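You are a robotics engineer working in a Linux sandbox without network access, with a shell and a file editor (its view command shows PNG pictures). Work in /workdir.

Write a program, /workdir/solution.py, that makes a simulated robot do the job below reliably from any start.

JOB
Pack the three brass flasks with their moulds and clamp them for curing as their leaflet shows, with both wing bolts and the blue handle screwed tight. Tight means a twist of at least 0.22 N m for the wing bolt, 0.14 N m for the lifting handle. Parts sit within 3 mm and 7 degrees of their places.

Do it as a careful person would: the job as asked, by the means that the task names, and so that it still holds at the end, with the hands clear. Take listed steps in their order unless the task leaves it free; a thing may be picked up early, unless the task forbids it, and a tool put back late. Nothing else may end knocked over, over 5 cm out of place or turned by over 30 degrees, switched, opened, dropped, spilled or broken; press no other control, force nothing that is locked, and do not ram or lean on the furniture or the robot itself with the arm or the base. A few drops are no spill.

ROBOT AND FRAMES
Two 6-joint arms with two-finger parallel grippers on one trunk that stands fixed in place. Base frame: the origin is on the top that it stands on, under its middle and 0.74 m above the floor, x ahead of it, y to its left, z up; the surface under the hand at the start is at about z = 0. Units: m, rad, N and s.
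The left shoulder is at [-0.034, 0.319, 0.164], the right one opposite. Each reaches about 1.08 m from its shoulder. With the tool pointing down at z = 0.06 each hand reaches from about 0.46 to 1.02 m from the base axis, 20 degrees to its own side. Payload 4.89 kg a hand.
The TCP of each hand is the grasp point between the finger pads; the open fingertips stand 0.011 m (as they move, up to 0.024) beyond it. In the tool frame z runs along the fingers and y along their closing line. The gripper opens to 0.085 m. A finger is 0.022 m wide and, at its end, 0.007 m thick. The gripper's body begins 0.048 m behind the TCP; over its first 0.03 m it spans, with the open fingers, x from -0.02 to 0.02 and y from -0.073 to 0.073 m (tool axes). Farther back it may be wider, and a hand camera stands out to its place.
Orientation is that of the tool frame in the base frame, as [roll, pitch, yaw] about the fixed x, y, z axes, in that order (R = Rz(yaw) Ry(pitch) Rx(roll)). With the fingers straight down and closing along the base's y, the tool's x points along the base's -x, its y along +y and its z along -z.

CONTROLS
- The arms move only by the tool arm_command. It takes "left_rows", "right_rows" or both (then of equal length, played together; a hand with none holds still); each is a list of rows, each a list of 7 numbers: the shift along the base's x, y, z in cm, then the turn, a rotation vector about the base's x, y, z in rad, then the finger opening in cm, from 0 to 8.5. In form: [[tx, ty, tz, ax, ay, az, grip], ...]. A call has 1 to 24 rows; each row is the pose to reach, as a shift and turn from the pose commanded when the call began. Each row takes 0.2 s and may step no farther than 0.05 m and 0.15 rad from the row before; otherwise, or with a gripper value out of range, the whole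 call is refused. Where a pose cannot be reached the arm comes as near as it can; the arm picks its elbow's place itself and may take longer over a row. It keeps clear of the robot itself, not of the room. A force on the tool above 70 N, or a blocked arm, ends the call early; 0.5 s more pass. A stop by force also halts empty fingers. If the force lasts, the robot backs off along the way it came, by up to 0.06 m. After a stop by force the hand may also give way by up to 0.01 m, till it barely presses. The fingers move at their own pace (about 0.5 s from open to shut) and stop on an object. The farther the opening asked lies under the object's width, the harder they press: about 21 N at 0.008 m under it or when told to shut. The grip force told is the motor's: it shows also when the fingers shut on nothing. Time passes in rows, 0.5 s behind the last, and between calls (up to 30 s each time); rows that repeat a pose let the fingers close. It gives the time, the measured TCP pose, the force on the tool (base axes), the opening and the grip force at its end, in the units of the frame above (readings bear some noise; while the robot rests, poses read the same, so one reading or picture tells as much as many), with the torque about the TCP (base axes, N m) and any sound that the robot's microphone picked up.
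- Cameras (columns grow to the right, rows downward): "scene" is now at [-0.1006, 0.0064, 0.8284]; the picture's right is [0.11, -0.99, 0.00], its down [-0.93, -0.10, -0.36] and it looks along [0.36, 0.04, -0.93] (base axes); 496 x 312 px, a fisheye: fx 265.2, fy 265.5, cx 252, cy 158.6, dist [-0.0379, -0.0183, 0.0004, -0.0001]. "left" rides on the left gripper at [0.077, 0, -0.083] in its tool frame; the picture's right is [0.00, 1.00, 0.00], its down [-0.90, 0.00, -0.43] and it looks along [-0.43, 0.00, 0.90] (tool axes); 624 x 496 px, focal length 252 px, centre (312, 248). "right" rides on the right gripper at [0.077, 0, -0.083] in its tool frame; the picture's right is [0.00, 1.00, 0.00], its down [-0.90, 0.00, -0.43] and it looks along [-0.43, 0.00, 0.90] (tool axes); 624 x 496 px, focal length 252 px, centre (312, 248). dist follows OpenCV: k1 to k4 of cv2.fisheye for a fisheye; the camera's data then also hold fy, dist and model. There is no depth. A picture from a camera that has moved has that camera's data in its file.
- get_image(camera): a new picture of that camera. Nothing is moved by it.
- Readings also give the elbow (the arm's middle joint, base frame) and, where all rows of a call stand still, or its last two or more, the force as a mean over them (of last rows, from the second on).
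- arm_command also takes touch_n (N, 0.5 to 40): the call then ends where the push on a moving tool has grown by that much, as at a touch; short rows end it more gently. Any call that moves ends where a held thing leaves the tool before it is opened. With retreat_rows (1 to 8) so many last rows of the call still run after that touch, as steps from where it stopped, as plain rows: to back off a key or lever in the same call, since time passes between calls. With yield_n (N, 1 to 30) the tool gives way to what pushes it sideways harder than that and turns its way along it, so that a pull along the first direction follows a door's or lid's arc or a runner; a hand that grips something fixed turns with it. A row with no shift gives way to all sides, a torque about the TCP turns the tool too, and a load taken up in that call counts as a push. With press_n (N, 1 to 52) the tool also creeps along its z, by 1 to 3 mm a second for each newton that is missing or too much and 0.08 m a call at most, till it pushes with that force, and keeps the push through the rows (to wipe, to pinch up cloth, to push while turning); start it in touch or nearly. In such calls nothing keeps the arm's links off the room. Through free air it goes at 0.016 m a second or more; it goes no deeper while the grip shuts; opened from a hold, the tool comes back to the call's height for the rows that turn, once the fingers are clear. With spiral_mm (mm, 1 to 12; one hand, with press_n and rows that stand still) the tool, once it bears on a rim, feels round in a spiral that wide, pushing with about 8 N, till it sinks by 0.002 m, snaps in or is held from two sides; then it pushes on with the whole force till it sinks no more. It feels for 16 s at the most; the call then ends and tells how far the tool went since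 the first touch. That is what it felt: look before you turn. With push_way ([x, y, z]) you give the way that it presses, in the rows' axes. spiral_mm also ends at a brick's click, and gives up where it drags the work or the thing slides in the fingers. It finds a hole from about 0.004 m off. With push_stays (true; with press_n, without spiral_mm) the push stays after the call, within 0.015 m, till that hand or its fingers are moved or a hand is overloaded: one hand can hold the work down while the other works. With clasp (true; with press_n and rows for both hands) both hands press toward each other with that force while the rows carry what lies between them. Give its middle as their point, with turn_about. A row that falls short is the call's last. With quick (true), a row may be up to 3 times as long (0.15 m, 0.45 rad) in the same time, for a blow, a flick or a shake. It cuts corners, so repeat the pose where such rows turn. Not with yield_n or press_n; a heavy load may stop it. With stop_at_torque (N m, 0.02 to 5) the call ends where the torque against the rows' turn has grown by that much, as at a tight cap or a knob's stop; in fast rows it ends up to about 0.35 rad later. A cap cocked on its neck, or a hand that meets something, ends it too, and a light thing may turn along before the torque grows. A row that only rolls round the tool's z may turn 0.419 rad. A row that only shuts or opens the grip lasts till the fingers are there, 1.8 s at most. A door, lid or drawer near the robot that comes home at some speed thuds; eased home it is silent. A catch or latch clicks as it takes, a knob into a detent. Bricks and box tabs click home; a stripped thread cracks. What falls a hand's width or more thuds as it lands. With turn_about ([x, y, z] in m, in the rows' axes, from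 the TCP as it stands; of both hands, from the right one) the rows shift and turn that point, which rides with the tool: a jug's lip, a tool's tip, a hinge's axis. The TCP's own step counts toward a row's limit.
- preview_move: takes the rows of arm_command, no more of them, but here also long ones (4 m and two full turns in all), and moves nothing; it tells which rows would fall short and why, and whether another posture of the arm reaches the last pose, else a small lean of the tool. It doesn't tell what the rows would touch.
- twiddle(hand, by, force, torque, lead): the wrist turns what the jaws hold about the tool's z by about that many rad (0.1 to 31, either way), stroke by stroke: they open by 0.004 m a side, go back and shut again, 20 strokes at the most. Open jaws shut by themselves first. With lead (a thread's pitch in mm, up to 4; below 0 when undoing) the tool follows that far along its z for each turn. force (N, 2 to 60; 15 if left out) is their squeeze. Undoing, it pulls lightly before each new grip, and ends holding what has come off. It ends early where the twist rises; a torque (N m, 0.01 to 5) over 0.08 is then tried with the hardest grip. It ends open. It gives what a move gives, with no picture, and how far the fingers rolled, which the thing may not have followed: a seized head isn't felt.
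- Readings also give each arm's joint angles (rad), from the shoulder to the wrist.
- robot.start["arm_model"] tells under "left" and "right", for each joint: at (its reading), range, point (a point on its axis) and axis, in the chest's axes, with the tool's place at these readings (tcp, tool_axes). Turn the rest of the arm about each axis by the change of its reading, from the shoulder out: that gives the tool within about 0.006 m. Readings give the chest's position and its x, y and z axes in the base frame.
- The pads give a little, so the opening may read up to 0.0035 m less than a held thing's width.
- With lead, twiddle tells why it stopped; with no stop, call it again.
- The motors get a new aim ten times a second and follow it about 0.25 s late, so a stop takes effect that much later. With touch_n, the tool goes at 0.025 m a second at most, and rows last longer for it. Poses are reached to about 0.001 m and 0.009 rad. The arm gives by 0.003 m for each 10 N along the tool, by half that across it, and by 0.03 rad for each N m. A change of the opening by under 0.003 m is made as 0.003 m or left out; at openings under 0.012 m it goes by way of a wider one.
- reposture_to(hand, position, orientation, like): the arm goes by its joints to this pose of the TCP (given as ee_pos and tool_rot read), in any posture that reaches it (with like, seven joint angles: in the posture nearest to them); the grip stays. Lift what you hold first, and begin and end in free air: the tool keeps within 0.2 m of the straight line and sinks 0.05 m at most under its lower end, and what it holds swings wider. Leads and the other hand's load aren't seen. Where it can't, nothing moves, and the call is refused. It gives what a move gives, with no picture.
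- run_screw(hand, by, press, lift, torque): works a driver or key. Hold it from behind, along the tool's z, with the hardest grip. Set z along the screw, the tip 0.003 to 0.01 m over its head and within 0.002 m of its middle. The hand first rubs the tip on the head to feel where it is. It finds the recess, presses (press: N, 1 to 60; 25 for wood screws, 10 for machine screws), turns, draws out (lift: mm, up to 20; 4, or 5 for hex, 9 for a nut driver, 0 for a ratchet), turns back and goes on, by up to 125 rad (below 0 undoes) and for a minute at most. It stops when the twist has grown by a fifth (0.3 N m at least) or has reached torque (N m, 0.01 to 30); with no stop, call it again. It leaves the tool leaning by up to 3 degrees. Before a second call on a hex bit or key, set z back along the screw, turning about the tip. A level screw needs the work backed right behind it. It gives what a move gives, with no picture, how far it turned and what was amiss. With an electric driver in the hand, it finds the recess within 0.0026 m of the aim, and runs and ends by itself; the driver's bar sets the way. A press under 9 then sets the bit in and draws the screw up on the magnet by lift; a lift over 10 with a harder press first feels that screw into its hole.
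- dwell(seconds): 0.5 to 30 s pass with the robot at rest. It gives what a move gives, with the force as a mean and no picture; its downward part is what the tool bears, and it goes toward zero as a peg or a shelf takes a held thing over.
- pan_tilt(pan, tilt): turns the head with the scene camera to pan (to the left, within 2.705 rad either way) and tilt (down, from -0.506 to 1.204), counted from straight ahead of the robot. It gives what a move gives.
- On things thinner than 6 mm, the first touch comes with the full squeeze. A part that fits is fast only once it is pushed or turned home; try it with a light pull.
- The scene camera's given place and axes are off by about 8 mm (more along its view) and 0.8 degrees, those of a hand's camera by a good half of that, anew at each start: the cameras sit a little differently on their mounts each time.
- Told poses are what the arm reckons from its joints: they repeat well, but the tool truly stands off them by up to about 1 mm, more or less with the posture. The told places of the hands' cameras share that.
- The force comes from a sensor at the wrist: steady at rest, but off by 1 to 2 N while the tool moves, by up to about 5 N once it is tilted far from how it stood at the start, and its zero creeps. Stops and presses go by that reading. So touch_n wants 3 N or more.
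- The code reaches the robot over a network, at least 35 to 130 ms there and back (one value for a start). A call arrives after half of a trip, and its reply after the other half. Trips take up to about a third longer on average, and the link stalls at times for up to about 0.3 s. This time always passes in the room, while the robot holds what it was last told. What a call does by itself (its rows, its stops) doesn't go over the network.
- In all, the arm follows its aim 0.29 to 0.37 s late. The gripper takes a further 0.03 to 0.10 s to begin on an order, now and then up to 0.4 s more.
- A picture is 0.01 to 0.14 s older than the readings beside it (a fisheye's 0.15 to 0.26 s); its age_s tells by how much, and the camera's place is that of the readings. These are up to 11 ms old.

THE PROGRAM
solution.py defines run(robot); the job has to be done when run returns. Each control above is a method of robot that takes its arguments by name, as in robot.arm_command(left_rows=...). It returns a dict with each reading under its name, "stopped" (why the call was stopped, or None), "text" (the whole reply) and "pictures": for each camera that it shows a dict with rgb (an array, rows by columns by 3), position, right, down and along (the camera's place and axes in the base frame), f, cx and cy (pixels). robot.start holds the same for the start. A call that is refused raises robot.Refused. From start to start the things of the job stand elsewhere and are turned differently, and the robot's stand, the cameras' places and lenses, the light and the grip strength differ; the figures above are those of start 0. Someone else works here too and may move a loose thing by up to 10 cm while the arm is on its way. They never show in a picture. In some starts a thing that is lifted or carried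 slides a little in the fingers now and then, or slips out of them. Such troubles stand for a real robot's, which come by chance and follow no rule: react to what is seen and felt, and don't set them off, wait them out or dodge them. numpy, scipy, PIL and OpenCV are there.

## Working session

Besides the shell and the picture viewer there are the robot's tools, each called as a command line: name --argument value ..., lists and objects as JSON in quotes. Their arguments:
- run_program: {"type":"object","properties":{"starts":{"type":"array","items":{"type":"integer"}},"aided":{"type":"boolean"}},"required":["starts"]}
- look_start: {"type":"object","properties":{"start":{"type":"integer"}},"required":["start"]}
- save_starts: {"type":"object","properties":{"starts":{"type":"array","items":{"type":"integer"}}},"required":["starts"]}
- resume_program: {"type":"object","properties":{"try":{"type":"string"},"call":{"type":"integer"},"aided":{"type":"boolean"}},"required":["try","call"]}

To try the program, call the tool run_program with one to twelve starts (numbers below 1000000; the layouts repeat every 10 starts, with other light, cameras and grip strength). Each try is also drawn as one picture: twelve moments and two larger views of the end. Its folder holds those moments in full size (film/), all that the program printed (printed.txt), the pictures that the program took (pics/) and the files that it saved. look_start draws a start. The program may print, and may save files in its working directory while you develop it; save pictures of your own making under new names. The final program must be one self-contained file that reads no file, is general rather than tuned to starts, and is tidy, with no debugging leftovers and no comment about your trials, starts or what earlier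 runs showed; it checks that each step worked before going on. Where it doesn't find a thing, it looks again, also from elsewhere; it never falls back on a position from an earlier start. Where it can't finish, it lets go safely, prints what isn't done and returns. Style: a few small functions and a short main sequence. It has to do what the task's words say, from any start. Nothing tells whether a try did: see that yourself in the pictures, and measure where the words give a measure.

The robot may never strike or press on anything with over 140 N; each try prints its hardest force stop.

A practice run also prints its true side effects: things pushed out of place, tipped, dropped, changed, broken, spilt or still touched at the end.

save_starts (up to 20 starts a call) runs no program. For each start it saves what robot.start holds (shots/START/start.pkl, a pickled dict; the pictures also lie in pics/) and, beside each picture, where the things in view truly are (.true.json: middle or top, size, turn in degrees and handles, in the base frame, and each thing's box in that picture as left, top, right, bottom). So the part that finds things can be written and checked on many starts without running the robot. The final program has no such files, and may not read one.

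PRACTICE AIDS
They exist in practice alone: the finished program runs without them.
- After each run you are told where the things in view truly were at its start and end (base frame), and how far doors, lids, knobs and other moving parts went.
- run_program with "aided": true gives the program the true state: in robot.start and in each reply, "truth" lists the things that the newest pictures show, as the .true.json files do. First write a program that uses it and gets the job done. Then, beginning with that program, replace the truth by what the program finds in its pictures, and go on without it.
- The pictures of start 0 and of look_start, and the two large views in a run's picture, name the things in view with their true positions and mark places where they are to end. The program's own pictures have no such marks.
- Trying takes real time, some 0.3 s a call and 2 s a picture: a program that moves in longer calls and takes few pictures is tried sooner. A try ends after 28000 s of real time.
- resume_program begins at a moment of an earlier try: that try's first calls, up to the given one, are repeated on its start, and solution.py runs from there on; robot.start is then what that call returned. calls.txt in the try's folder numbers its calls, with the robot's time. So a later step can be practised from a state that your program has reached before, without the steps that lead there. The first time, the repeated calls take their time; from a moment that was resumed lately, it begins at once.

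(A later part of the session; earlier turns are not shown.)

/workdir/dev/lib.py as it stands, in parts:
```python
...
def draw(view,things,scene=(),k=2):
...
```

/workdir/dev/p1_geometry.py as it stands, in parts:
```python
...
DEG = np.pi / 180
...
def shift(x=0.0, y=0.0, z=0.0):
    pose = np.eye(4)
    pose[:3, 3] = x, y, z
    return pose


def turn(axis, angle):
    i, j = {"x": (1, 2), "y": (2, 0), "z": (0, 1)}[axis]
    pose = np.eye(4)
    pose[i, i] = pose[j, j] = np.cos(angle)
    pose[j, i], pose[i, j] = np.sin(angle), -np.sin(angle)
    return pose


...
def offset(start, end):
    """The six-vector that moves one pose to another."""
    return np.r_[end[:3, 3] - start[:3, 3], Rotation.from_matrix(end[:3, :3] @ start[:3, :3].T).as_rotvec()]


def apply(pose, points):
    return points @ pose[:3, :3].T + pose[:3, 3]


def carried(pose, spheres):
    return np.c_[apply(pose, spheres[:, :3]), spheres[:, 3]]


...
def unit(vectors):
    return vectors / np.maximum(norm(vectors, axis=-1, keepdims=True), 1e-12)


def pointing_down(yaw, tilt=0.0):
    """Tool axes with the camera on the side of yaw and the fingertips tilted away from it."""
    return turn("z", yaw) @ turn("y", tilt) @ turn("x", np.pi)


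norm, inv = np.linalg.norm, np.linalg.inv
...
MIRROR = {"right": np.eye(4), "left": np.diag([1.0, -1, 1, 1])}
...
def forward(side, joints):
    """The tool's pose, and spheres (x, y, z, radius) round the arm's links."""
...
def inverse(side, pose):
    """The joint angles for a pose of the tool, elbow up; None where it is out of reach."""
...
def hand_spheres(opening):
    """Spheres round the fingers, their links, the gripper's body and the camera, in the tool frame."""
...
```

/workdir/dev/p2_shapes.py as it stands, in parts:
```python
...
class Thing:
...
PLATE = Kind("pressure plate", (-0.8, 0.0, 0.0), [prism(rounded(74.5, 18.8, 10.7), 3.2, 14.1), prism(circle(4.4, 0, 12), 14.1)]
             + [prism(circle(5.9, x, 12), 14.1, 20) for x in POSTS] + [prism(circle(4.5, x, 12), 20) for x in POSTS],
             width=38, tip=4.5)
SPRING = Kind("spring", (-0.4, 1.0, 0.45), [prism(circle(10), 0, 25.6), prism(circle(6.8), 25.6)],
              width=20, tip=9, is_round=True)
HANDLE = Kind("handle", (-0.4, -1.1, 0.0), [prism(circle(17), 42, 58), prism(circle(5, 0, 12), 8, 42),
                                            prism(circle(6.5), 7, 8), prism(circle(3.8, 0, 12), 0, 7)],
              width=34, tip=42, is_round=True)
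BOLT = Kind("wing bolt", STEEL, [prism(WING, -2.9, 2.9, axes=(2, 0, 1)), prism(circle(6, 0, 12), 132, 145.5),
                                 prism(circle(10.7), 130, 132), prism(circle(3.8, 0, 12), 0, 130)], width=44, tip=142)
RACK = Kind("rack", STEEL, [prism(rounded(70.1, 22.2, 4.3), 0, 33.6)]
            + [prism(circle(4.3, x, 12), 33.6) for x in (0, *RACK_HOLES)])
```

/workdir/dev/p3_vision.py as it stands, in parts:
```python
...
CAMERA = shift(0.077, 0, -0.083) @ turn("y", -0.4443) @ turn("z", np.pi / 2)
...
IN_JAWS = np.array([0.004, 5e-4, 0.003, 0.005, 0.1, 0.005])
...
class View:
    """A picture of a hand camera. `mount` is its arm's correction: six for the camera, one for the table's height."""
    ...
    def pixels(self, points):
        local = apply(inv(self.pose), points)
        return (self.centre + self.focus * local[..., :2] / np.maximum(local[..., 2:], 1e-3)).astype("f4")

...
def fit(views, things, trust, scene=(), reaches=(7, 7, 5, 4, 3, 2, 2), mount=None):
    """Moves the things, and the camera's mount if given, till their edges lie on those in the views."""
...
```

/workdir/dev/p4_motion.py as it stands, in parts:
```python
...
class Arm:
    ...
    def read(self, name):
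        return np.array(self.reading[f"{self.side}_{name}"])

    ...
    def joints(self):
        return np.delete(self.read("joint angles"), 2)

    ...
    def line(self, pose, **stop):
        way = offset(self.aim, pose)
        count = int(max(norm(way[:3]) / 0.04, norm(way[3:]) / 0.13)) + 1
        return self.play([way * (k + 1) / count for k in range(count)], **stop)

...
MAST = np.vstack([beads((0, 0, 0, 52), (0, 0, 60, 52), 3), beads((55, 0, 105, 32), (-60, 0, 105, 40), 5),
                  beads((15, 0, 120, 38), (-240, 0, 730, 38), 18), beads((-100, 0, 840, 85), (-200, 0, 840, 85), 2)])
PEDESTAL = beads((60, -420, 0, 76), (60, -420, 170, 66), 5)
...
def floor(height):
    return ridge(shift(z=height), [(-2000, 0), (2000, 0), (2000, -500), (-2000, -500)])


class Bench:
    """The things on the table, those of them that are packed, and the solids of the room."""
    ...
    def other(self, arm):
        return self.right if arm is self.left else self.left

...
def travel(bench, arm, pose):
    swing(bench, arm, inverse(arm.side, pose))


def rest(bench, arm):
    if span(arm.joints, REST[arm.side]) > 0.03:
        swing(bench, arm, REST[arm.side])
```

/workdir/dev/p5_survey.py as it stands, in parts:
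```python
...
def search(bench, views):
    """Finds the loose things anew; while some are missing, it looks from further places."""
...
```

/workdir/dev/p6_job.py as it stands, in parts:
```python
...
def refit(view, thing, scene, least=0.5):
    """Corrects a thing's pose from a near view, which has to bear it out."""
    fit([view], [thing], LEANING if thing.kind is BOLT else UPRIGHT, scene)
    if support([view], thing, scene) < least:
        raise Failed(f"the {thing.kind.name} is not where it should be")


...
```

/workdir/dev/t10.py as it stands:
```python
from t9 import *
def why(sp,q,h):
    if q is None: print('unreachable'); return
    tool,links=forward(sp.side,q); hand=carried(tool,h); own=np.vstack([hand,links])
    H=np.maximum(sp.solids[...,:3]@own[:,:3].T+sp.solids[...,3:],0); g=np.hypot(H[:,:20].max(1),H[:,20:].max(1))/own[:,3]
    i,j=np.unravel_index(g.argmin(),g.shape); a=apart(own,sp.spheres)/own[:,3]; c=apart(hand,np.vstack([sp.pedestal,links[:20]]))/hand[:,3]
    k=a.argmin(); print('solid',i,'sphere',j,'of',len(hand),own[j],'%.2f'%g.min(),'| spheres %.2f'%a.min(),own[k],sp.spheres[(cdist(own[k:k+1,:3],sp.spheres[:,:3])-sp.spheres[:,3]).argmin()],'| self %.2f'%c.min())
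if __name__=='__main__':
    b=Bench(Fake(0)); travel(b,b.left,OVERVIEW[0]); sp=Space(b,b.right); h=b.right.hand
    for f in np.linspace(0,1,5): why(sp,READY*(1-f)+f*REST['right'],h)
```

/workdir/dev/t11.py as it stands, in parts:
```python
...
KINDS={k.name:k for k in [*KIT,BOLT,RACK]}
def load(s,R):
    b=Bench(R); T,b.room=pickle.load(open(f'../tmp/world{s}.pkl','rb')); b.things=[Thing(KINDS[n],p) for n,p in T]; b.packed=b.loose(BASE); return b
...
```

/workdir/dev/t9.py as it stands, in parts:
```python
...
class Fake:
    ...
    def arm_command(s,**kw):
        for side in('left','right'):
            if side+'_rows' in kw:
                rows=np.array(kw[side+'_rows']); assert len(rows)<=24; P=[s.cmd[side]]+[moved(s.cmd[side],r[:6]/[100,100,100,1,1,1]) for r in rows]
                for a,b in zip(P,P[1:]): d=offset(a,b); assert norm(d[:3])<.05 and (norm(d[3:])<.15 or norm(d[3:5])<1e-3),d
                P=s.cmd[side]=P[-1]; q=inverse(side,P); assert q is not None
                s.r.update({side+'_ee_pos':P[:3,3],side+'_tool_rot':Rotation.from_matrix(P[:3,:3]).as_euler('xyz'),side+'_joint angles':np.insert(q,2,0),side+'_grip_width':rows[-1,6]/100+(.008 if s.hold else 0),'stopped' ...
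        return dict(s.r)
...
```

```bash
cd /workdir; cat > solution.py <<'EOF'
import numpy as np
def run(robot):
    s=robot.start
    for side in ('left','right'):
        print(side,s[side+'_ee_pos'],s[side+'_tool_rot'],s[side+'_joint angles'],s[side+'_elbow'])
    side=min(('left','right'),key=lambda a:s[a+'_ee_pos'][2])
    r=robot.preview_move(**{side+'_rows':[[0,0,-k*0.5,0,0,0,5.7] for k in range(1,12)]})
    print(r['text'])
    r=robot.arm_command(**{side+'_rows':[[0,0,-2,0,0,0,5.7]]*2}) if side=='left' else robot.arm_command(**{side+'_rows':[[0,0,-3.5,0,0,0,5.7]]*2})
    print(r['text'])
EOF
```

```text
(no output)
```

resume_program --try "012_start0" --call 91

```text
start 0: the program ran to its end; ended at 193 s after 2 calls; force stops 0; side effects: none; picture: runs/013_start0/film.png
truly, at the start (base frame, m): flask clamp base middle [0.289, -0.143, 0.031], turned -95.0 degrees; lower flask half middle [0.129, -0.122, 0.015], turned -56.0 degrees; bridge mould middle [0.326, 0.129, 0.013], turned -81.0 degrees; upper flask half middle [0.178, -0.299, 0.009], turned -56.0 degrees; flask lid middle [0.228, -0.459, 0.006], turned -81.0 degrees; lower flask half middle [0.349, 0.005, 0.015], turned -83.0 degrees; bridge mould middle [0.407, 0.123, 0.013], turned -104.0 degrees; upper flask half middle [0.281, -0.317, 0.009], turned -99.0 degrees; flask lid middle [0.355, -0.468, 0.006], turned -68.0 degrees; lower flask half middle [0.419, -0.003, 0.015], turned -90.0 degrees; bridge mould middle [0.163, 0.111, 0.013], turned -114.0 degrees; upper flask half middle [0.495, -0.095, 0.009], turned -83.0 degrees; flask lid middle [0.457, -0.214, 0.006], turned -79.0 degrees; pressure plate middle [0.376, -0.156, 0.01], turned -96.0 degrees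; clamp spring middle [0.478, 0.027, 0.013], turned -68.0 degrees; clamp spring middle [0.479, 0.126, 0.013], turned -75.0 degrees
truly, at the end (base frame, m): flask clamp base middle [0.289, -0.143, 0.031], turned -95.0 degrees; lower flask half middle [0.129, -0.122, 0.015], turned -56.0 degrees; bridge mould middle [0.288, -0.144, 0.031], turned -95.0 degrees; upper flask half middle [0.288, -0.143, 0.039], turned -95.0 degrees; flask lid middle [0.228, -0.459, 0.006], turned -81.0 degrees; lower flask half middle [0.349, 0.005, 0.015], turned -83.0 degrees; bridge mould middle [0.407, 0.123, 0.013], turned -104.0 degrees; upper flask half middle [0.281, -0.317, 0.009], turned -99.0 degrees; flask lid middle [0.355, -0.468, 0.006], turned -68.0 degrees; lower flask half middle [0.289, -0.143, 0.026], turned -95.0 degrees; bridge mould middle [0.163, 0.111, 0.013], turned -114.0 degrees; upper flask half middle [0.495, -0.095, 0.009], turned -83.0 degrees; flask lid middle [0.457, -0.214, 0.006], turned -79.0 degrees; pressure plate middle [0.376, -0.156, 0.01], turned -96.0 degrees; clamp spring middle [0.478, 0.027, 0.013], turned -68.0 degrees; clamp spring middle [0.479, 0.126, 0.013], turned -75.0 degrees
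left [0.2273, -0.4557, 0.0471] [-3.14, -0.419, -1.419] [1.208, 0.944, 0.0, 1.117, 2.471, 1.487, 2.948] [0.1762, 0.0961, 0.413]
right [0.027, -0.1361, 0.7077] [3.14, 0.003, -3.14] [1.201, -0.005, 0.0, 0.41, 0.408, 1.573, 1.199] [0.0531, -0.4199, 0.589]
left hand would fall short: row 2, 3, 4, 5, 6, 7, 8, 9, 10, 11 (row 2: the arm would meet the robot's body; short by 0.008 m and 0.0 rad; no clear posture reaches the last pose from here; it does with the tool turned by [-0.209, 0.14, -0.07] rad about the base axes)
clock: 193.1
left_ee_pos: [0.2272, -0.4556, 0.0445]
left_tool_rot: [-3.14, -0.419, -1.419]
left_force: [-0.3, -0.8, 1.4]
left_ft_torque: [0.2, -0.03, 0.04]
left_grip_width: 0.0576
left_grasp_force: 0.1
left_joint angles: [1.208, 0.948, 0.0, 1.119, 2.477, 1.487, 2.948]
left_elbow: [0.1759, 0.095, 0.4121]
left hand out of reach, approached as far as the arm can: row 1 (row 1: the arm would meet the robot's body; short by 0.018 m and 0.0 rad)
right_ee_pos: [0.027, -0.1361, 0.7077]
right_tool_rot: [3.14, 0.003, -3.14]
right_force: [-0.1, 0.5, 0.6]
right_ft_torque: [-0.05, 0.01, 0.02]
right_grip_width: 0.0852
right_grasp_force: 0.0
right_joint angles: [1.201, -0.005, 0.0, 0.41, 0.408, 1.573, 1.199]
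right_elbow: [0.0531, -0.4199, 0.589]
left joints allow a turn about the tool's z of: [0.0, 0.0]
chest position: [0.0, -0.0001, 0.164]
chest axes: [[1.0, 0.0, 0.0], [0.0, 1.0, 0.0], [0.0, 0.0, 1.0]]
head pan, tilt: [0.106, 1.201]
```

resume_program --try "012_start6" --call 117

```text
start 6: the program ran to its end; ended at 252 s after 2 calls; force stops 0; side effects: none; picture: runs/014_start6/film.png
truly, at the start (base frame, m): flask clamp base middle [0.286, -0.361, 0.031], turned -80.0 degrees; lower flask half middle [0.18, -0.294, 0.015], turned -97.0 degrees; bridge mould middle [0.325, -0.092, 0.013], turned -106.0 degrees; upper flask half middle [0.192, -0.491, 0.009], turned -86.0 degrees; flask lid middle [0.18, -0.648, 0.006], turned -74.0 degrees; lower flask half middle [0.281, -0.205, 0.015], turned -104.0 degrees; bridge mould middle [0.442, -0.088, 0.013], turned -96.0 degrees; upper flask half middle [0.277, -0.511, 0.009], turned -84.0 degrees; flask lid middle [0.308, -0.626, 0.006], turned -101.0 degrees; lower flask half middle [0.384, -0.199, 0.015], turned -88.0 degrees; bridge mould middle [0.15, -0.17, 0.013], turned -109.0 degrees; upper flask half middle [0.473, -0.291, 0.009], turned -90.0 degrees; flask lid middle [0.488, -0.413, 0.006], turned -84.0 degrees; pressure plate middle [0.399, -0.361, 0.01], turned -87.0 degrees; clamp spring middle [0.476, -0.209, 0.013], turned -98.0 degrees; clamp spring middle [0.467, -0.163, 0.013], turned -82.0 degrees
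truly, at the end (base frame, m): flask clamp base middle [0.286, -0.361, 0.031], turned -80.0 degrees; lower flask half middle [0.18, -0.294, 0.015], turned -97.0 degrees; bridge mould middle [0.286, -0.363, 0.031], turned -80.0 degrees; upper flask half middle [0.192, -0.491, 0.009], turned -86.0 degrees; flask lid middle [0.18, -0.648, 0.006], turned -74.0 degrees; lower flask half middle [0.286, -0.363, 0.026], turned -80.0 degrees; bridge mould middle [0.442, -0.088, 0.013], turned -96.0 degrees; upper flask half middle [0.277, -0.511, 0.009], turned -84.0 degrees; flask lid middle [0.308, -0.626, 0.006], turned -101.0 degrees; lower flask half middle [0.384, -0.199, 0.015], turned -88.0 degrees; bridge mould middle [0.15, -0.17, 0.013], turned -109.0 degrees; upper flask half middle [0.473, -0.291, 0.009], turned -90.0 degrees; flask lid middle [0.488, -0.413, 0.006], turned -84.0 degrees; pressure plate middle [0.399, -0.361, 0.01], turned -87.0 degrees; clamp spring middle [0.476, -0.209, 0.013], turned -98.0 degrees; clamp spring middle [0.467, -0.163, 0.013], turned -82.0 degrees
left [0.3476, 0.2854, 0.6892] [-3.136, 0.0, -3.14] [-0.002, -0.009, 0.0, 0.517, 0.508, 1.566, 0.0] [0.057, 0.4129, 0.5891]
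right [0.1925, -0.5109, 0.0812] [3.138, -0.696, 1.637] [-1.539, -0.339, 0.0, 2.548, 1.513, 1.59, -0.026] [0.062, -0.2791, 0.565]
right hand would fall short: row 4, 5, 6, 7, 8, 9, 10, 11 (row 4: the arm would meet the robot's body; short by 0.004 m and 0.0 rad; no clear posture reaches the last pose from here; it does with the tool turned by [-0.017, 0.192, 0.175] rad about the base axes)
clock: 252.2
left_ee_pos: [0.3476, 0.2855, 0.6892]
left_tool_rot: [-3.136, 0.0, -3.14]
left_force: [0.5, -0.3, -0.1]
left_ft_torque: [0.04, 0.05, -0.03]
left_grip_width: 0.0472
left_grasp_force: 0.1
left_joint angles: [-0.002, -0.009, 0.0, 0.517, 0.508, 1.566, 0.0]
left_elbow: [0.057, 0.4129, 0.5891]
right_ee_pos: [0.1924, -0.5116, 0.0664]
right_tool_rot: [3.138, -0.696, 1.637]
right_force: [1.3, 0.2, -1.0]
right_ft_torque: [-0.04, 0.08, 0.11]
right_grip_width: 0.0572
right_grasp_force: 0.0
right_joint angles: [-1.538, -0.297, 0.0, 2.573, 1.58, 1.59, -0.026]
right_elbow: [0.063, -0.295, 0.57]
right hand out of reach, approached as far as the arm can: row 1 (row 1: the arm would meet the robot's body; short by 0.02 m and 0.0 rad)
right joints allow a turn about the tool's z of: [0.873, -0.698]
chest position: [-0.0001, 0.0001, 0.1641]
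chest axes: [[1.0, 0.0, 0.0], [0.0, 1.0, 0.0], [0.0, 0.0, 1.0]]
head pan, tilt: [-0.471, 1.138]
```

```bash
cd /workdir/dev; cat > t13.py <<'EOF'
from t11 import *
for side,q,qo in(('left',[1.208,0.948,1.119,2.477,1.487,2.948],[1.2,0,.41,.41,1.573,1.2]),('right',[-1.538,-0.297,2.573,1.58,1.59,-0.026],[0,0,.5,.5,1.57,0])):
    tool,links=forward(side,np.array(q)); hand=carried(tool,hand_spheres(.057)); own=np.vstack([hand,links]); o='right' if side=='left' else 'left'
    print(side,tool[:3,3]); print(links.round(3)[[0,3,4,11,12,15,16,24,25,29,30,34]])
    for name,S in (('mast',MAST),('own ped',carried(MIRROR[side],PEDESTAL)),('other ped',carried(MIRROR[o],PEDESTAL)),('other links',forward(o,np.array(qo))[1]),('own links',links[:12])):
        A=own if name[:3]!='own' else np.vstack([hand,links[16:]])
        D=cdist(A[:,:3],S[:,:3])-S[:,3]-A[:,3:]; i,j=np.unravel_index(D.argmin(),D.shape); print('  ',name,'%.3f'%D.min(),i,len(hand),A[i].round(3),S[j].round(3))
EOF
python3 t13.py; python3 - <<'EOF'
import pickle
s=pickle.load(open('/workdir/shots/0/start.pkl','rb'))
print(s.keys()); print(s['text'][:1500])
import pprint; pprint.pprint(s['arm_model'],width=200)
EOF
```

```text
left [ 0.2273 -0.4554  0.044 ]
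[[ 0.023  0.406  0.164  0.062]
 [-0.08   0.367  0.164  0.062]
 [-0.055  0.333  0.193  0.05 ]
 [ 0.046  0.067  0.397  0.05 ]
 [ 0.173  0.094  0.412  0.06 ]
 [ 0.042  0.044  0.412  0.06 ]
 [ 0.192  0.054  0.388  0.042]
 [ 0.298 -0.226  0.226  0.042]
 [ 0.319 -0.22   0.225  0.042]
 [ 0.183 -0.271  0.225  0.042]
 [ 0.173 -0.255  0.217  0.042]
 [ 0.215 -0.367  0.269  0.042]]
   mast 0.047 123 108 [0.042 0.044 0.412 0.06 ] [-0.09   0.     0.371  0.038]
   own ped 0.338 108 108 [0.192 0.054 0.388 0.042] [0.06  0.42  0.17  0.066]
   other ped 0.023 89 108 [ 0.159 -0.425  0.109  0.008] [ 0.06  -0.42   0.085  0.071]
   other links 0.079 89 108 [ 0.159 -0.425  0.109  0.008] [ 0.023 -0.406  0.164  0.062]
   own links 0.054 108 108 [0.192 0.054 0.388 0.042] [0.046 0.067 0.397 0.05 ]
right [ 0.1924 -0.5114  0.0665]
[[ 0.1   -0.419  0.164  0.062]
 [ 0.21  -0.415  0.164  0.062]
 [ 0.197 -0.401  0.212  0.05 ]
 [ 0.194 -0.298  0.546  0.05 ]
 [ 0.066 -0.295  0.57   0.06 ]
 [ 0.206 -0.291  0.57   0.06 ]
 [ 0.064 -0.334  0.538  0.042]
 [ 0.073 -0.592  0.318  0.042]
 [ 0.051 -0.595  0.316  0.042]
 [ 0.196 -0.59   0.316  0.042]
 [ 0.199 -0.574  0.329  0.042]
 [ 0.202 -0.674  0.246  0.042]]
   mast 0.271 120 108 [ 0.066 -0.295  0.57   0.06 ] [-0.135  0.     0.479  0.038]
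   own ped 0.050 28 108 [ 0.159 -0.497  0.059  0.004] [ 0.06  -0.42   0.042  0.074]
   other ped 0.693 116 108 [ 0.196 -0.342  0.403  0.05 ] [0.06  0.42  0.17  0.066]
   other links 0.446 120 108 [ 0.066 -0.295  0.57   0.06 ] [0.06  0.27  0.589 0.06 ]
   own links 0.017 10 108 [ 0.187 -0.512  0.193  0.022] [ 0.173 -0.416  0.164  0.062]
dict_keys(['stopped', 'text', 'clock', 'left_ee_pos', 'left_tool_rot', 'left_force', 'left_ft_torque', 'left_grip_width', 'left_grasp_force', 'left_joint angles', 'left_elbow', 'right_ee_pos', 'right_tool_rot', 'right_force', 'right_ft_torque', 'right_grip_width', 'right_grasp_force', 'right_joint angles', 'right_elbow', 'chest position', 'chest axes', 'head pan, tilt', 'pictures', 'arm_model'])
clock: 0.0
left_ee_pos: [0.3841, -0.061, 0.3041]
left_tool_rot: [-3.141, 0.002, -3.141]
left_force: [0.0, 0.0, 0.0]
left_ft_torque: [0.0, 0.0, 0.0]
left_grip_width: 0.0852
left_grasp_force: 0.1
left_joint angles: [0.745, 0.175, 0.0, 1.491, 1.667, 1.573, 0.745]
left_elbow: [0.109, 0.3651, 0.583]
right_ee_pos: [0.3059, -0.3629, 0.2894]
right_tool_rot: [3.142, 0.0, 3.142]
right_force: [0.0, 0.0, 0.0]
right_ft_torque: [0.0, 0.0, 0.0]
right_grip_width: 0.0852
right_grasp_force: 0.1
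right_joint angles: [-0.332, -0.707, 0.0, 2.164, 1.459, 1.571, -0.332]
right_elbow: [-0.198, -0.323, 0.4872]
chest position: [0.0, -0.0001, 0.164]
chest axes: [[1.0, 0.0, 0.0], [0.0, 1.0, 0.0], [0.0, 0.0, 1.0]]
head pan, tilt: [0.106, 1.201]
{'left': {'at': [0.74526, 0.17383, 0.0, 1.49121, 1.66714, 1.57184, 0.74456],
          'axis': [[0.0, 0.0, -1.0], [0.6781, 0.7349, 0.0], [0.0, 0.0, 0.0], [0.6781, 0.7349, 0.0], [-0.6781, -0.7349, 0.0], [0.7349, -0.6781, 0.0021], [-0.0023, 0.0007, 1.0]],
          'point': [[0.06, 0.42, 0.0], [-0.0336, 0.3186, 0.0], [-0.0336, 0.3186, 0.0], [0.1093, 0.365, 0.4186], [0.3961, 0.1004, 0.3818], [0.31, 0.007, 0.3818], [0.3837, -0.0609, 0.282]],
          'range': [[-2.96706, 2.96706], [-1.65806, 1.95477], [0.0, 0.0], [0.03491, 2.86234], [-1.15192, 4.76475], [-2.96706, 2.96706], [-3.05433, 3.05433]],
          'slides': [False, False, False, False, False, False, False],
          'tcp': [0.384, -0.061, 0.1399],
          'tool_axes': [[-1.0, 0.0007, -0.0023], [0.0007, 1.0, -0.0007], [0.0023, -0.0007, -1.0]]},
 'right': {'at': [-0.33231, -0.70633, 0.0, 2.16438, 1.4584, 1.5701, -0.33179],
           'axis': [[0.0, 0.0, 1.0], [0.3262, 0.9453, 0.0], [0.0, 0.0, 0.0], [0.3262, 0.9453, 0.0], [-0.3262, -0.9453, 0.0], [-0.9453, 0.3262, -0.0004], [0.0006, 0.0005, -1.0]],
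           'point': [[0.06, -0.42, 0.0], [0.105, -0.2895, 0.0], [0.105, -0.2895, 0.0], [-0.1985, -0.3234, 0.3234], [0.1698, -0.4505, 0.3675], [0.2112, -0.3304, 0.3675], [0.3058, -0.363, 0.2675]],
           'range': [[-2.96706, 2.96706], [-1.65806, 1.95477], [0.0, 0.0], [0.03491, 2.86234], [-1.15192, 4.76475], [-2.96706, 2.96706], [-3.05433, 3.05433]],
           'slides': [False, False, False, False, False, False, False],
           'tcp': [0.3058, -0.3629, 0.1255],
           'tool_axes': [[-1.0, 0.0005, -0.0006], [0.0005, 1.0, 0.0005], [0.0006, 0.0005, -1.0]]}}
```

View /workdir/runs/013_start0/film.png

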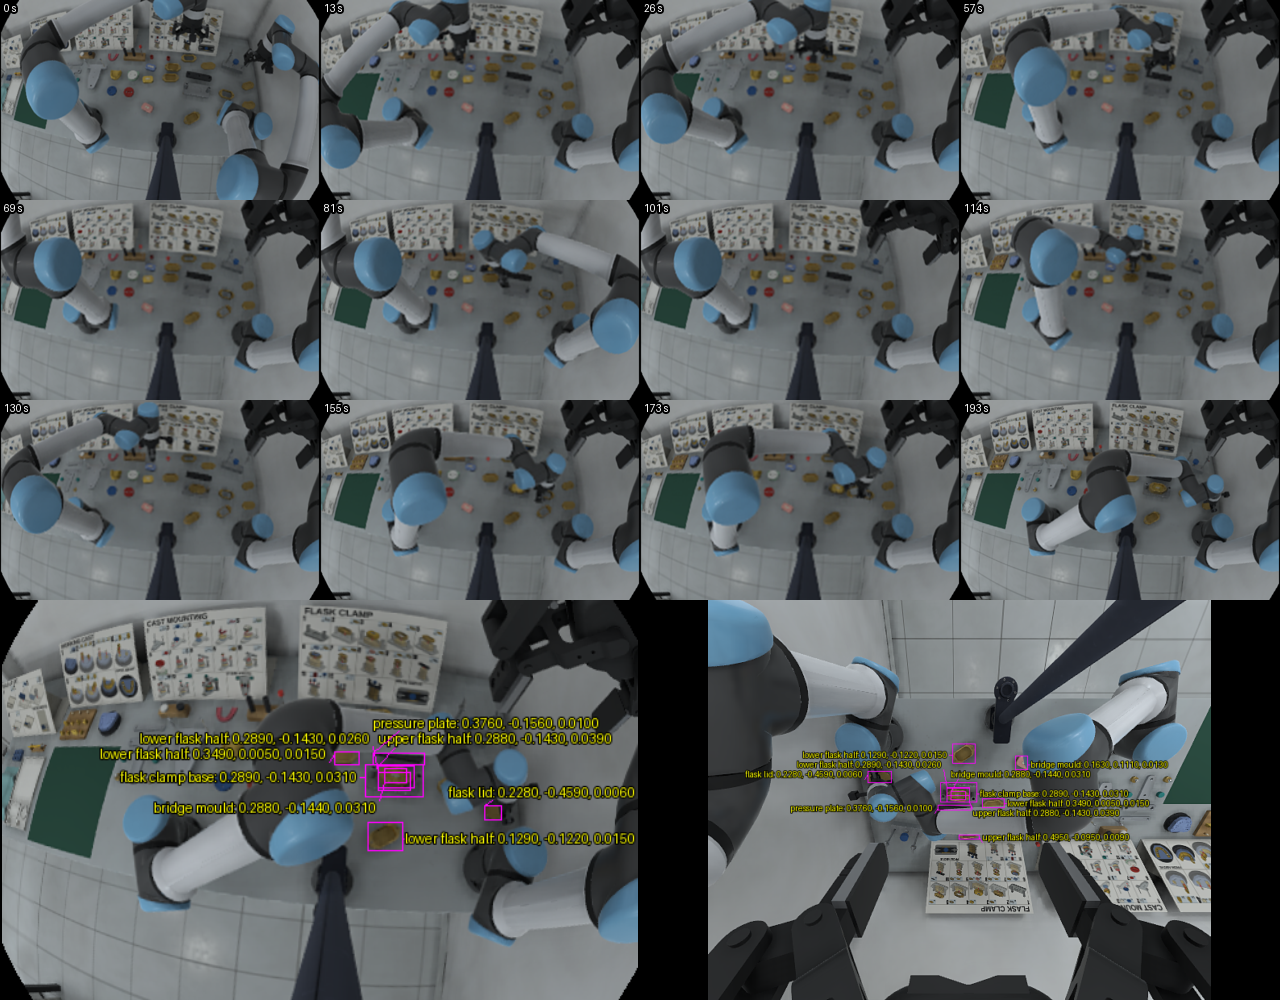

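```bash
cd /workdir/dev; cat > x1.py <<'EOF'

import pickle,re
def gaps(side,q,qo,opening):
    tool,links=forward(side,q); hand=carried(tool,hand_spheres(opening)); own=np.vstack([hand,links]); o='right' if side=='left' else 'left'
    to,lo=forward(o,qo); out={}
    for name,A,S in (('mast',own,MAST),('ownped',hand,carried(MIRROR[side],PEDESTAL)),('othped',own,carried(MIRROR[o],PEDESTAL)),('othlinks',own,lo),('othhand',own,carried(to,hand_spheres(.085))),('ownlinks',hand,links[:20])):
        out[name]=(cdist(A[:,:3],S[:,:3])-S[:,3]-A[:,3:]).min()
    return out
def run(robot):
    b=Bench(robot); rng=np.random.default_rng(0); R=[]
    b.room=[floor(0.0)]
    b.left.opening=.057; b.left.line(shift(z=.12)@b.left.aim); rest(b,b.left)
    for arm,n in((b.left,130),(b.right,90)):
        arm.opening=.057
        travel(b,arm,shift(.36,-.25,.3)@pointing_down(np.pi if arm is b.right else 2.2))
        qo=b.other(arm).joints; k=0
        while k<n:
            P=shift(rng.uniform(.08,.4),rng.uniform(-.68,.15),rng.uniform(.015,.22))@pointing_down(rng.uniform(0,2*np.pi),rng.uniform(-.8,.8))
            q=inverse(arm.side,P)
            if q is None or abs(q[5]-arm.joints[5])>2.8: continue
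            g=gaps(arm.side,q,qo,.057)
            if not -.006<min(g.values())<.002: continue
            d=unit(np.r_[rng.normal(size=2),0]+[1,0,0])
            Ps=[shift(*d*s)@P for s in np.linspace(.08,0,21)]; qs=[inverse(arm.side,p) for p in Ps]
            if any(x is None for x in qs) or np.abs(np.diff(qs,axis=0)).max()>.3 or min(gaps(arm.side,qs[0],qo,.057).values())<.05: continue
            mid=[forward(arm.side,x)[0] for x in np.linspace(arm.joints,qs[0],5)[1:4]]
            if any(min(gaps(arm.side,x,qo,.057).values())<.05 for x in np.linspace(arm.joints,qs[0],9)): continue
            rows=[[*(offset(arm.aim,p)*[100,100,100,1,1,1]).tolist(),5.7] for p in mid+Ps]
            try: t=robot.preview_move(**{arm.side+'_rows':rows})['text']
            except robot.Refused as e: t='refused '+str(e)
            R.append((arm.side,qo,qs,t)); k+=1
        pickle.dump(R,open('prev.pkl','wb'))
        rest(b,arm)
EOF
cat p1_geometry.py p2_shapes.py p3_vision.py p4_motion.py x1.py > ../solution.py
```

```text
(no output)
```

resume_program --try "012_start0" --call 91

```text
start 0: the program ran to its end; ended at 261 s after 228 calls; force stops 0; side effects: none; picture: runs/015_start0/film.png
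truly, at the start (base frame, m): flask clamp base middle [0.289, -0.143, 0.031], turned -95.0 degrees; lower flask half middle [0.129, -0.122, 0.015], turned -56.0 degrees; bridge mould middle [0.326, 0.129, 0.013], turned -81.0 degrees; upper flask half middle [0.178, -0.299, 0.009], turned -56.0 degrees; flask lid middle [0.228, -0.459, 0.006], turned -81.0 degrees; lower flask half middle [0.349, 0.005, 0.015], turned -83.0 degrees; bridge mould middle [0.407, 0.123, 0.013], turned -104.0 degrees; upper flask half middle [0.281, -0.317, 0.009], turned -99.0 degrees; flask lid middle [0.355, -0.468, 0.006], turned -68.0 degrees; lower flask half middle [0.419, -0.003, 0.015], turned -90.0 degrees; bridge mould middle [0.163, 0.111, 0.013], turned -114.0 degrees; upper flask half middle [0.495, -0.095, 0.009], turned -83.0 degrees; flask lid middle [0.457, -0.214, 0.006], turned -79.0 degrees; pressure plate middle [0.376, -0.156, 0.01], turned -96.0 degrees; clamp spring middle [0.478, 0.027, 0.013], turned -68.0 degrees; clamp spring middle [0.479, 0.126, 0.013], turned -75.0 degrees
truly, at the end (base frame, m): flask clamp base middle [0.289, -0.143, 0.031], turned -95.0 degrees; lower flask half middle [0.129, -0.122, 0.015], turned -56.0 degrees; bridge mould middle [0.288, -0.144, 0.031], turned -95.0 degrees; upper flask half middle [0.288, -0.143, 0.039], turned -95.0 degrees; flask lid middle [0.228, -0.459, 0.006], turned -81.0 degrees; lower flask half middle [0.349, 0.005, 0.015], turned -83.0 degrees; bridge mould middle [0.407, 0.123, 0.013], turned -104.0 degrees; upper flask half middle [0.281, -0.317, 0.009], turned -99.0 degrees; flask lid middle [0.355, -0.468, 0.006], turned -68.0 degrees; lower flask half middle [0.289, -0.143, 0.026], turned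 -95.0 degrees; bridge mould middle [0.163, 0.111, 0.013], turned -114.0 degrees; upper flask half middle [0.495, -0.095, 0.009], turned -83.0 degrees; flask lid middle [0.457, -0.214, 0.006], turned -79.0 degrees; pressure plate middle [0.376, -0.156, 0.01], turned -96.0 degrees; clamp spring middle [0.478, 0.027, 0.013], turned -68.0 degrees; clamp spring middle [0.479, 0.126, 0.013], turned -75.0 degrees
```

```bash
cd /workdir/dev; cat > t14.py <<'EOF'
from t11 import *
import re,collections as C
src=open('x1.py').read().split('def run')[0]; exec(src)
R=pickle.load(open('../runs/015_start0/prev.pkl','rb')); print(len(R),R[0][3][:300])
D=C.defaultdict(list); why=C.Counter()
for side,qo,qs,t in R:
    m=re.search(r'row (\d+): ([^;]*)',t)
    if not m: k=None
    else: k=int(m.group(1))-4; why[m.group(2)]+=1
    if k is not None and k<=0: D['early'].append(k); continue
    g=gaps(side,qs[-1 if k is None else k],qo,.057); n=min(g,key=g.get)
    tool,links=forward(side,qs[-1 if k is None else k]); hand=carried(tool,hand_spheres(.057)); own=np.vstack([hand,links]); o='right' if side=='left' else 'left'
    S={'mast':MAST,'ownped':carried(MIRROR[side],PEDESTAL),'othped':carried(MIRROR[o],PEDESTAL),'othlinks':forward(o,qo)[1],'ownlinks':links[:20],'othhand':carried(forward(o,qo)[0],hand_spheres(.085))}[n]
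    A=hand if n[:3]=='own' else own; i,j=np.unravel_index((cdist(A[:,:3],S[:,:3])-S[:,3]-A[:,3:]).argmin(),(len(A),len(S)))
    part='link' if i>=len(hand) else 'body' if i<10 else 'cam' if i<16 else 'fin'
    D[side,n+('%d'%(j>7) if n=='mast' else ''),part].append(('%.0f'%(g[n]*1000))+('*' if k is None else ''))
print(why)
for k in sorted(D,key=str): print(k,' '.join(map(str,sorted(D[k],key=lambda v:float(str(v).strip('*'))))))
EOF
python3 t14.py
```

```text
220 left hand would fall short: row 18, 19, 20, 21, 22, 23, 24 (row 18: the arm would meet the robot's body; short by 0.005 m and 0.0 rad; no clear posture reaches the last pose from here; it does with the tool turned by [-0.244, -0.087, -0.07] rad about the base axes)
Counter({"the arm would meet the robot's body": 63, 'the arm would meet the other arm': 42, 'joint 6 at its end (1 is at the shoulder)': 6})
('left', 'mast0', 'cam') -6* -4* -4* -1* -1* 0* 1* 1* 1*
('left', 'mast0', 'fin') -6* -6* -6* -5* -5* -5* -5* -5* -4* -4* -4* -4* -3* -3* -3* -3* -2* -2* -2* -2* -2* -2* -2* -2* -1* -1* -0* -0* -0* 0* 1* 1* 1* 1* 1* 1* 1* 1* 2*
('left', 'mast1', 'body') 6
('left', 'mast1', 'cam') -5* -4* -1* -1* -1* 1* 1*
('left', 'mast1', 'fin') -5* -1* 0* 2*
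('left', 'mast1', 'link') -6* -6* -6* -5* -5* -4* -3 0* -0* 1 1* 1* 15
('left', 'othped', 'cam') -3* -2 -1* -1* -1 -0 0 2 3 5 6 6 7 11 12
('left', 'othped', 'fin') -4* -4* -0 0 0* 1 2 2 3 4 4 4 4 5 5 6 6 6 7 7 7 7 8 8 9 9 9 9 9 9 10 10 11 12 12 14 18 20 21 25 28
('left', 'othped', 'link') 5
('right', 'mast0', 'cam') -5* -2* -1* 1*
('right', 'mast0', 'fin') -6* -5* -2* -2* -1* -1* -1* 1* 1* 1* 2* 2*
('right', 'mast1', 'body') -4*
('right', 'mast1', 'cam') -5* -4* -3* -2* -2* -0*
('right', 'mast1', 'fin') -2*
('right', 'mast1', 'link') -6* -3* -3* -2* -2* -2* -0* -0* -0* 2* 6
('right', 'othlinks', 'cam') 4
('right', 'othlinks', 'link') 1
('right', 'ownlinks', 'cam') -0 5 8 12 12 14 19 20 25
('right', 'ownlinks', 'fin') 4 4 5 9 10 14 14 14 14 16 16 16 16 17 17 17 18 18 18 19 19 20 21 22 22 23 23 24
('right', 'ownped', 'fin') 11 13 13 15 26 26
early 0 0 0 0 0 0 0 0 0 0
```

```bash
cd /workdir/dev; cat > t15.py <<'EOF'
from t11 import *
def stack(run):
    L=pickle.load(open(f'../runs/{run}/looks.pkl','rb')); 
    for l in L[::-1]:
        T=l['truth']; B=[t for t in T if 'base' in t['name']]
        if not B: continue
        B=B[0]; S=[t for t in T if norm(np.array(t['centre'][:2])-B['centre'][:2])<.07]
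        if len(S)<12: continue
        R=turn('z',-B['yaw']*DEG)[:3,:3]
        for t in sorted(S,key=lambda t:t['centre'][2]): print('  %-18s'%t['name'],((R@(np.array(t['centre'])-[*B['centre'][:2],0]))*1000).round(1),'%.1f'%((t['yaw']-B['yaw']+90)%180-90),t.get('tilt'))
        print(len(T),l['call']); return
if __name__=='__main__':
  for r in sys.argv[1:]: stack(r)
EOF
python3 t15.py 012_start2 012_start8; ls ../runs/012_start8/pics | tail -32 | tr '\n' ' '
```

```text
  lower flask half   [-0.3  1.  26. ] 0.0 0
  flask clamp base   [ 0.  0. 31.] 0.0 0
  bridge mould       [-1.6  1.6 31. ] 0.0 0
  upper flask half   [-0.6  1.9 39. ] 0.0 0
  flask lid          [-0.6  1.9 51. ] -1.0 0
  lower flask half   [-0.9  2.9 69. ] 0.0 0
  bridge mould       [-0.9  2.9 74. ] 0.0 0
  upper flask half   [-1.9  2.5 82. ] 1.0 0
  flask lid          [-0.9  2.9 94. ] 1.0 0
  lower flask half   [ -1.2   3.8 112. ] 2.0 0
  bridge mould       [ -0.6   5.1 117. ] 2.0 0
  upper flask half   [ -0.6   5.1 125. ] 2.0 0
  flask lid          [ -1.2   3.8 137. ] 1.0 0
  pressure plate     [  0.    3.2 205. ] 1.0 0
16 234
  lower flask half   [ 0.  0. 26.] 0.0 0
  flask clamp base   [ 0.  0. 31.] 0.0 0
  bridge mould       [ 0.  0. 31.] -1.0 0
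  upper flask half   [-0.  1. 39.] 0.0 0
  flask lid          [-1. -0. 51.] 0.0 0
  lower flask half   [-1. -0. 69.] 0.0 0
  bridge mould       [-2.  1. 74.] 0.0 0
  upper flask half   [-1. -0. 82.] 0.0 0
  flask lid          [-1.  1. 94.] 0.0 0
  lower flask half   [ -1.  -0. 112.] -1.0 0
  bridge mould       [ -1.  -0. 117.] 0.0 0
  upper flask half   [  0.   0. 125.] -1.0 0
  flask lid          [ -1.  -0. 137.] 0.0 0
  pressure plate     [  1.   0. 151.] 0.0 0
  clamp spring       [-60.   1. 168.] 10.0 0
  clamp spring       [ 61.    0.1 168. ] -16.0 0
16 373
375_left.json 375_left.png 377_left.json 377_left.png 380_left.json 380_left.png 382_left.json 382_left.png 384_left.json 384_left.png 386_left.json 386_left.png 388_left.json 388_left.png 390_left.json 390_left.png 397_right.json 397_right.png 401_right.json 401_right.png 404_right.json 404_right.png 407_right.json 407_right.png 411_left.json 411_left.png 413_left.json 413_left.png 415_left.json 415_left.png 417_left.json 417_left.png 
```

```bash
cd /workdir/dev; cat > t16.py <<'EOF'
from lib import *
for s in (0,2,6,8,9):
    L=pickle.load(open(f'../runs/006_start{s}/log.pkl','rb')); A=[];y=[];W=[]
    for t,r in L:
        if 'left' not in r['pictures']: continue
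        p=r['pictures']['left']; Rc=np.c_[p['right'],p['down'],p['along']]; R=Rotation.from_euler('xyz',r['left_tool_rot']).as_matrix()
        R2=Rc@CAMERA[:3,:3].T
        A.append(np.c_[np.eye(3),R2]); y.append(np.array(p['position'])-r['left_ee_pos']); W.append(Rotation.from_matrix(R.T@R2).as_rotvec())
    A=np.vstack(A); y=np.concatenate(y); x=np.linalg.lstsq(A,y,rcond=None)[0]; x0=np.linalg.lstsq(A[:,3:],y,rcond=None)[0]
    print(s,len(W),(x*1000).round(2),'res',((A@x-y).reshape(-1,3).std(0)*1000).round(2),'| no bias',(x0*1000).round(2),np.sqrt(((A[:,3:]@x0-y).reshape(-1,3)**2).mean(0))*1000,'rot',(np.mean(W,0)*1000).round(1),(np.std(W,0)*1000).round(1))
print(p['position'],p['right'],r['left_ee_pos'])
EOF
python3 t16.py
```

```text
Traceback (most recent call last):
  File "/workdir/dev/t16.py", line 6, in <module>
    p=r['pictures']['left']; Rc=np.c_[p['right'],p['down'],p['along']]; R=Rotation.from_euler('xyz',r['left_tool_rot']).as_matrix()
                                                                                                    ~^^^^^^^^^^^^^^^^^
KeyError: 'left_tool_rot'
```

```bash
cd /workdir/dev; python3 - <<'EOF'
import pickle,glob
for f in sorted(glob.glob('../runs/*/log.pkl'))[::4]:
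    L=pickle.load(open(f,'rb')); print(f,len(L),[(t if isinstance(t,str) else '', 'left_ee_pos' in r, list(r.get('pictures',{}))) for t,r in L][:4], list(L[1][1])[:30] if len(L)>1 else '')
EOF
```

```text
../runs/003_start0/log.pkl 9 [('', False, ['left']), ('', False, ['left']), ('', False, ['left']), ('', False, ['left'])] ['stopped', 'text', 'taken', 'truth', 'pictures', 'last']
../runs/006_start1/log.pkl 12 [('start', True, ['scene', 'right', 'left']), ('survey', False, ['left']), ('survey', False, ['left']), ('survey', False, ['left'])] ['stopped', 'text', 'taken', 'truth', 'pictures', 'last', 'cmd']
../runs/006_start5/log.pkl 12 [('start', True, ['scene', 'right', 'left']), ('survey', False, ['left']), ('survey', False, ['left']), ('survey', False, ['left'])] ['stopped', 'text', 'taken', 'truth', 'pictures', 'last', 'cmd']
../runs/006_start9/log.pkl 12 [('start', True, ['scene', 'right', 'left']), ('survey', False, ['left']), ('survey', False, ['left']), ('survey', False, ['left'])] ['stopped', 'text', 'taken', 'truth', 'pictures', 'last', 'cmd']
../runs/010_start0/log.pkl 2 [('snug', False, ['left']), ('tight', False, ['left'])] ['stopped', 'text', 'taken', 'truth', 'pictures', 'last', 'cmd']
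```

```bash
cd /workdir/dev; sed -i "s/R=Rotation.from_euler('xyz',r\['left_tool_rot'\])/r=r.get('last',r); R=Rotation.from_euler('xyz',r['left_tool_rot'])/" t16.py; python3 t16.py
```

```text
0 36 [ -0.55  -0.33  -0.77  76.79  -0.01 -82.89] res [0.14 0.14 0.17] | no bias [ 76.6   -0.51 -82.13] [0.324  0.2381 0.189 ] rot [ 1.1 -0.4  0.2] [0.8 0.7 0.5]
2 12 [  0.39   0.27  -0.65  76.82   0.23 -83.02] res [0.19 0.11 0.24] | no bias [ 76.89   0.53 -82.4 ] [0.3478 0.3003 0.2413] rot [ 0.  -0.7 -2.2] [1.2 0.9 0.6]
6 11 [ -0.23  -0.72  -0.89  76.91   0.08 -83.13] res [0.26 0.11 0.2 ] | no bias [ 76.75  -0.3  -82.21] [0.4189 0.4831 0.2236] rot [ 0.1 -0.9 -0.3] [1.  0.7 0.8]
8 12 [ -0.08   0.66  -0.81  76.83  -0.   -83.14] res [0.1  0.15 0.17] | no bias [ 77.28   0.18 -82.38] [0.3049 0.4753 0.1916] rot [-0.  -0.6 -1.1] [1.1 0.6 0.4]
9 12 [ -0.65  -0.63  -1.01  76.88   0.19 -83.09] res [0.18 0.17 0.19] | no bias [ 76.86  -0.38 -82.1 ] [0.5134 0.5577 0.1986] rot [-0.6 -0.6 -1.8] [1.4 0.8 0.6]
[ 0.3883 -0.1079  0.2203] [ 0.3434 -0.9392  0.0051] [0.2989, -0.1404, 0.1612]
```

```bash
cd /workdir/dev; cat > rl.py <<'EOF'
from t11 import *
import glob
from PIL import Image
def looks(run):
    L=pickle.load(open(f'../runs/{run}/looks.pkl','rb')); F=sorted(f for f in glob.glob(f'../runs/{run}/pics/*.png') if not os.path.basename(f).startswith('000') and 'scene' not in f)
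    F.sort(key=lambda f:int(os.path.basename(f).split('_')[0])); assert len(F)==len(L),(len(F),len(L))
    for l,f in zip(L,F): l['file']=f
    return {l['call']:l for l in L}
def picture(l):
    p=json.load(open(l['file'][:-3]+'json')); p['rgb']=np.array(Image.open(l['file']).convert('RGB')); return p
def view_of(l):
    v=View(picture(l),l['mount'].copy(),l['opening']); v.tool=l['tool']; return v
def scene_of(l): return [Thing(KINDS[n],p) for n,p in l['things']]
def held_of(l): return Thing(KINDS[l['load'][0]],l['tool']@l['load'][1])
def d6(a,b): d=offset(a,b); return np.r_[d[:3]*1000,d[3:]/DEG].round(1)
def crop(im,v,p,k,w=150,h=150):
    u=(v.pixels(np.array(p))*k).astype(int); x=np.clip(u[0]-w*k//2,0,im.shape[1]-w*k); y=np.clip(u[1]-h*k//2,0,im.shape[0]-h*k); return im[y:y+h*k,x:x+w*k]
def save(ims,name='../tmp/v.png',cols=3):
    ims=list(ims); ims+=[ims[0]*0]*(-len(ims)%cols); Image.fromarray(np.vstack([np.hstack(ims[i:i+cols]) for i in range(0,len(ims),cols)])).save(name)
EOF
cat > t17.py <<'EOF'
from rl import *
L=looks('012_start8'); print(json.load(open(L[300]['file'][:-3]+'json')))
ims=[]
for c in (293,305):
    l=L[c]; v=view_of(l); sc=scene_of(l)
    T=[held_of(l)]+[t for t in sc if t.kind in (PLATE,SPRING)] if l['load'] else [t for t in sc if t.kind in (HANDLE,BOLT,RACK)]
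    if l['load']: fit([v],T[:1],IN_JAWS)
    else:
        for t in T: refit(v,t,sc,0)
    p=apply(T[0].pose,np.array([0,0,.02]))
    ims+=[crop(draw(v,[],k=2),v,p,2,300,240),crop(draw(v,T,T,k=2),v,p,2,300,240)]
    print([(t['name'],t['centre'],t.get('tilt')) for t in l['truth'] if t['name'][:4] in('lift','wing','bolt')], T[0].place)
save(ims,cols=2)
EOF
python3 t17.py
```

```text
{'position': [0.3581, -0.0801, 0.3432], 'right': [0.8558, -0.5174, 0.0052], 'down': [-0.4342, -0.7126, 0.5511], 'along': [-0.2814, -0.4738, -0.8345], 'f': 252.3, 'cx': 312.0, 'cy': 248.0, 'age_s': 0.126}
[('wing bolt', [0.495, -0.318, 0.081], 1)] [ 0.4875 -0.3674  0.027 ]
[] [ 0.3113 -0.1587  0.2066]
```

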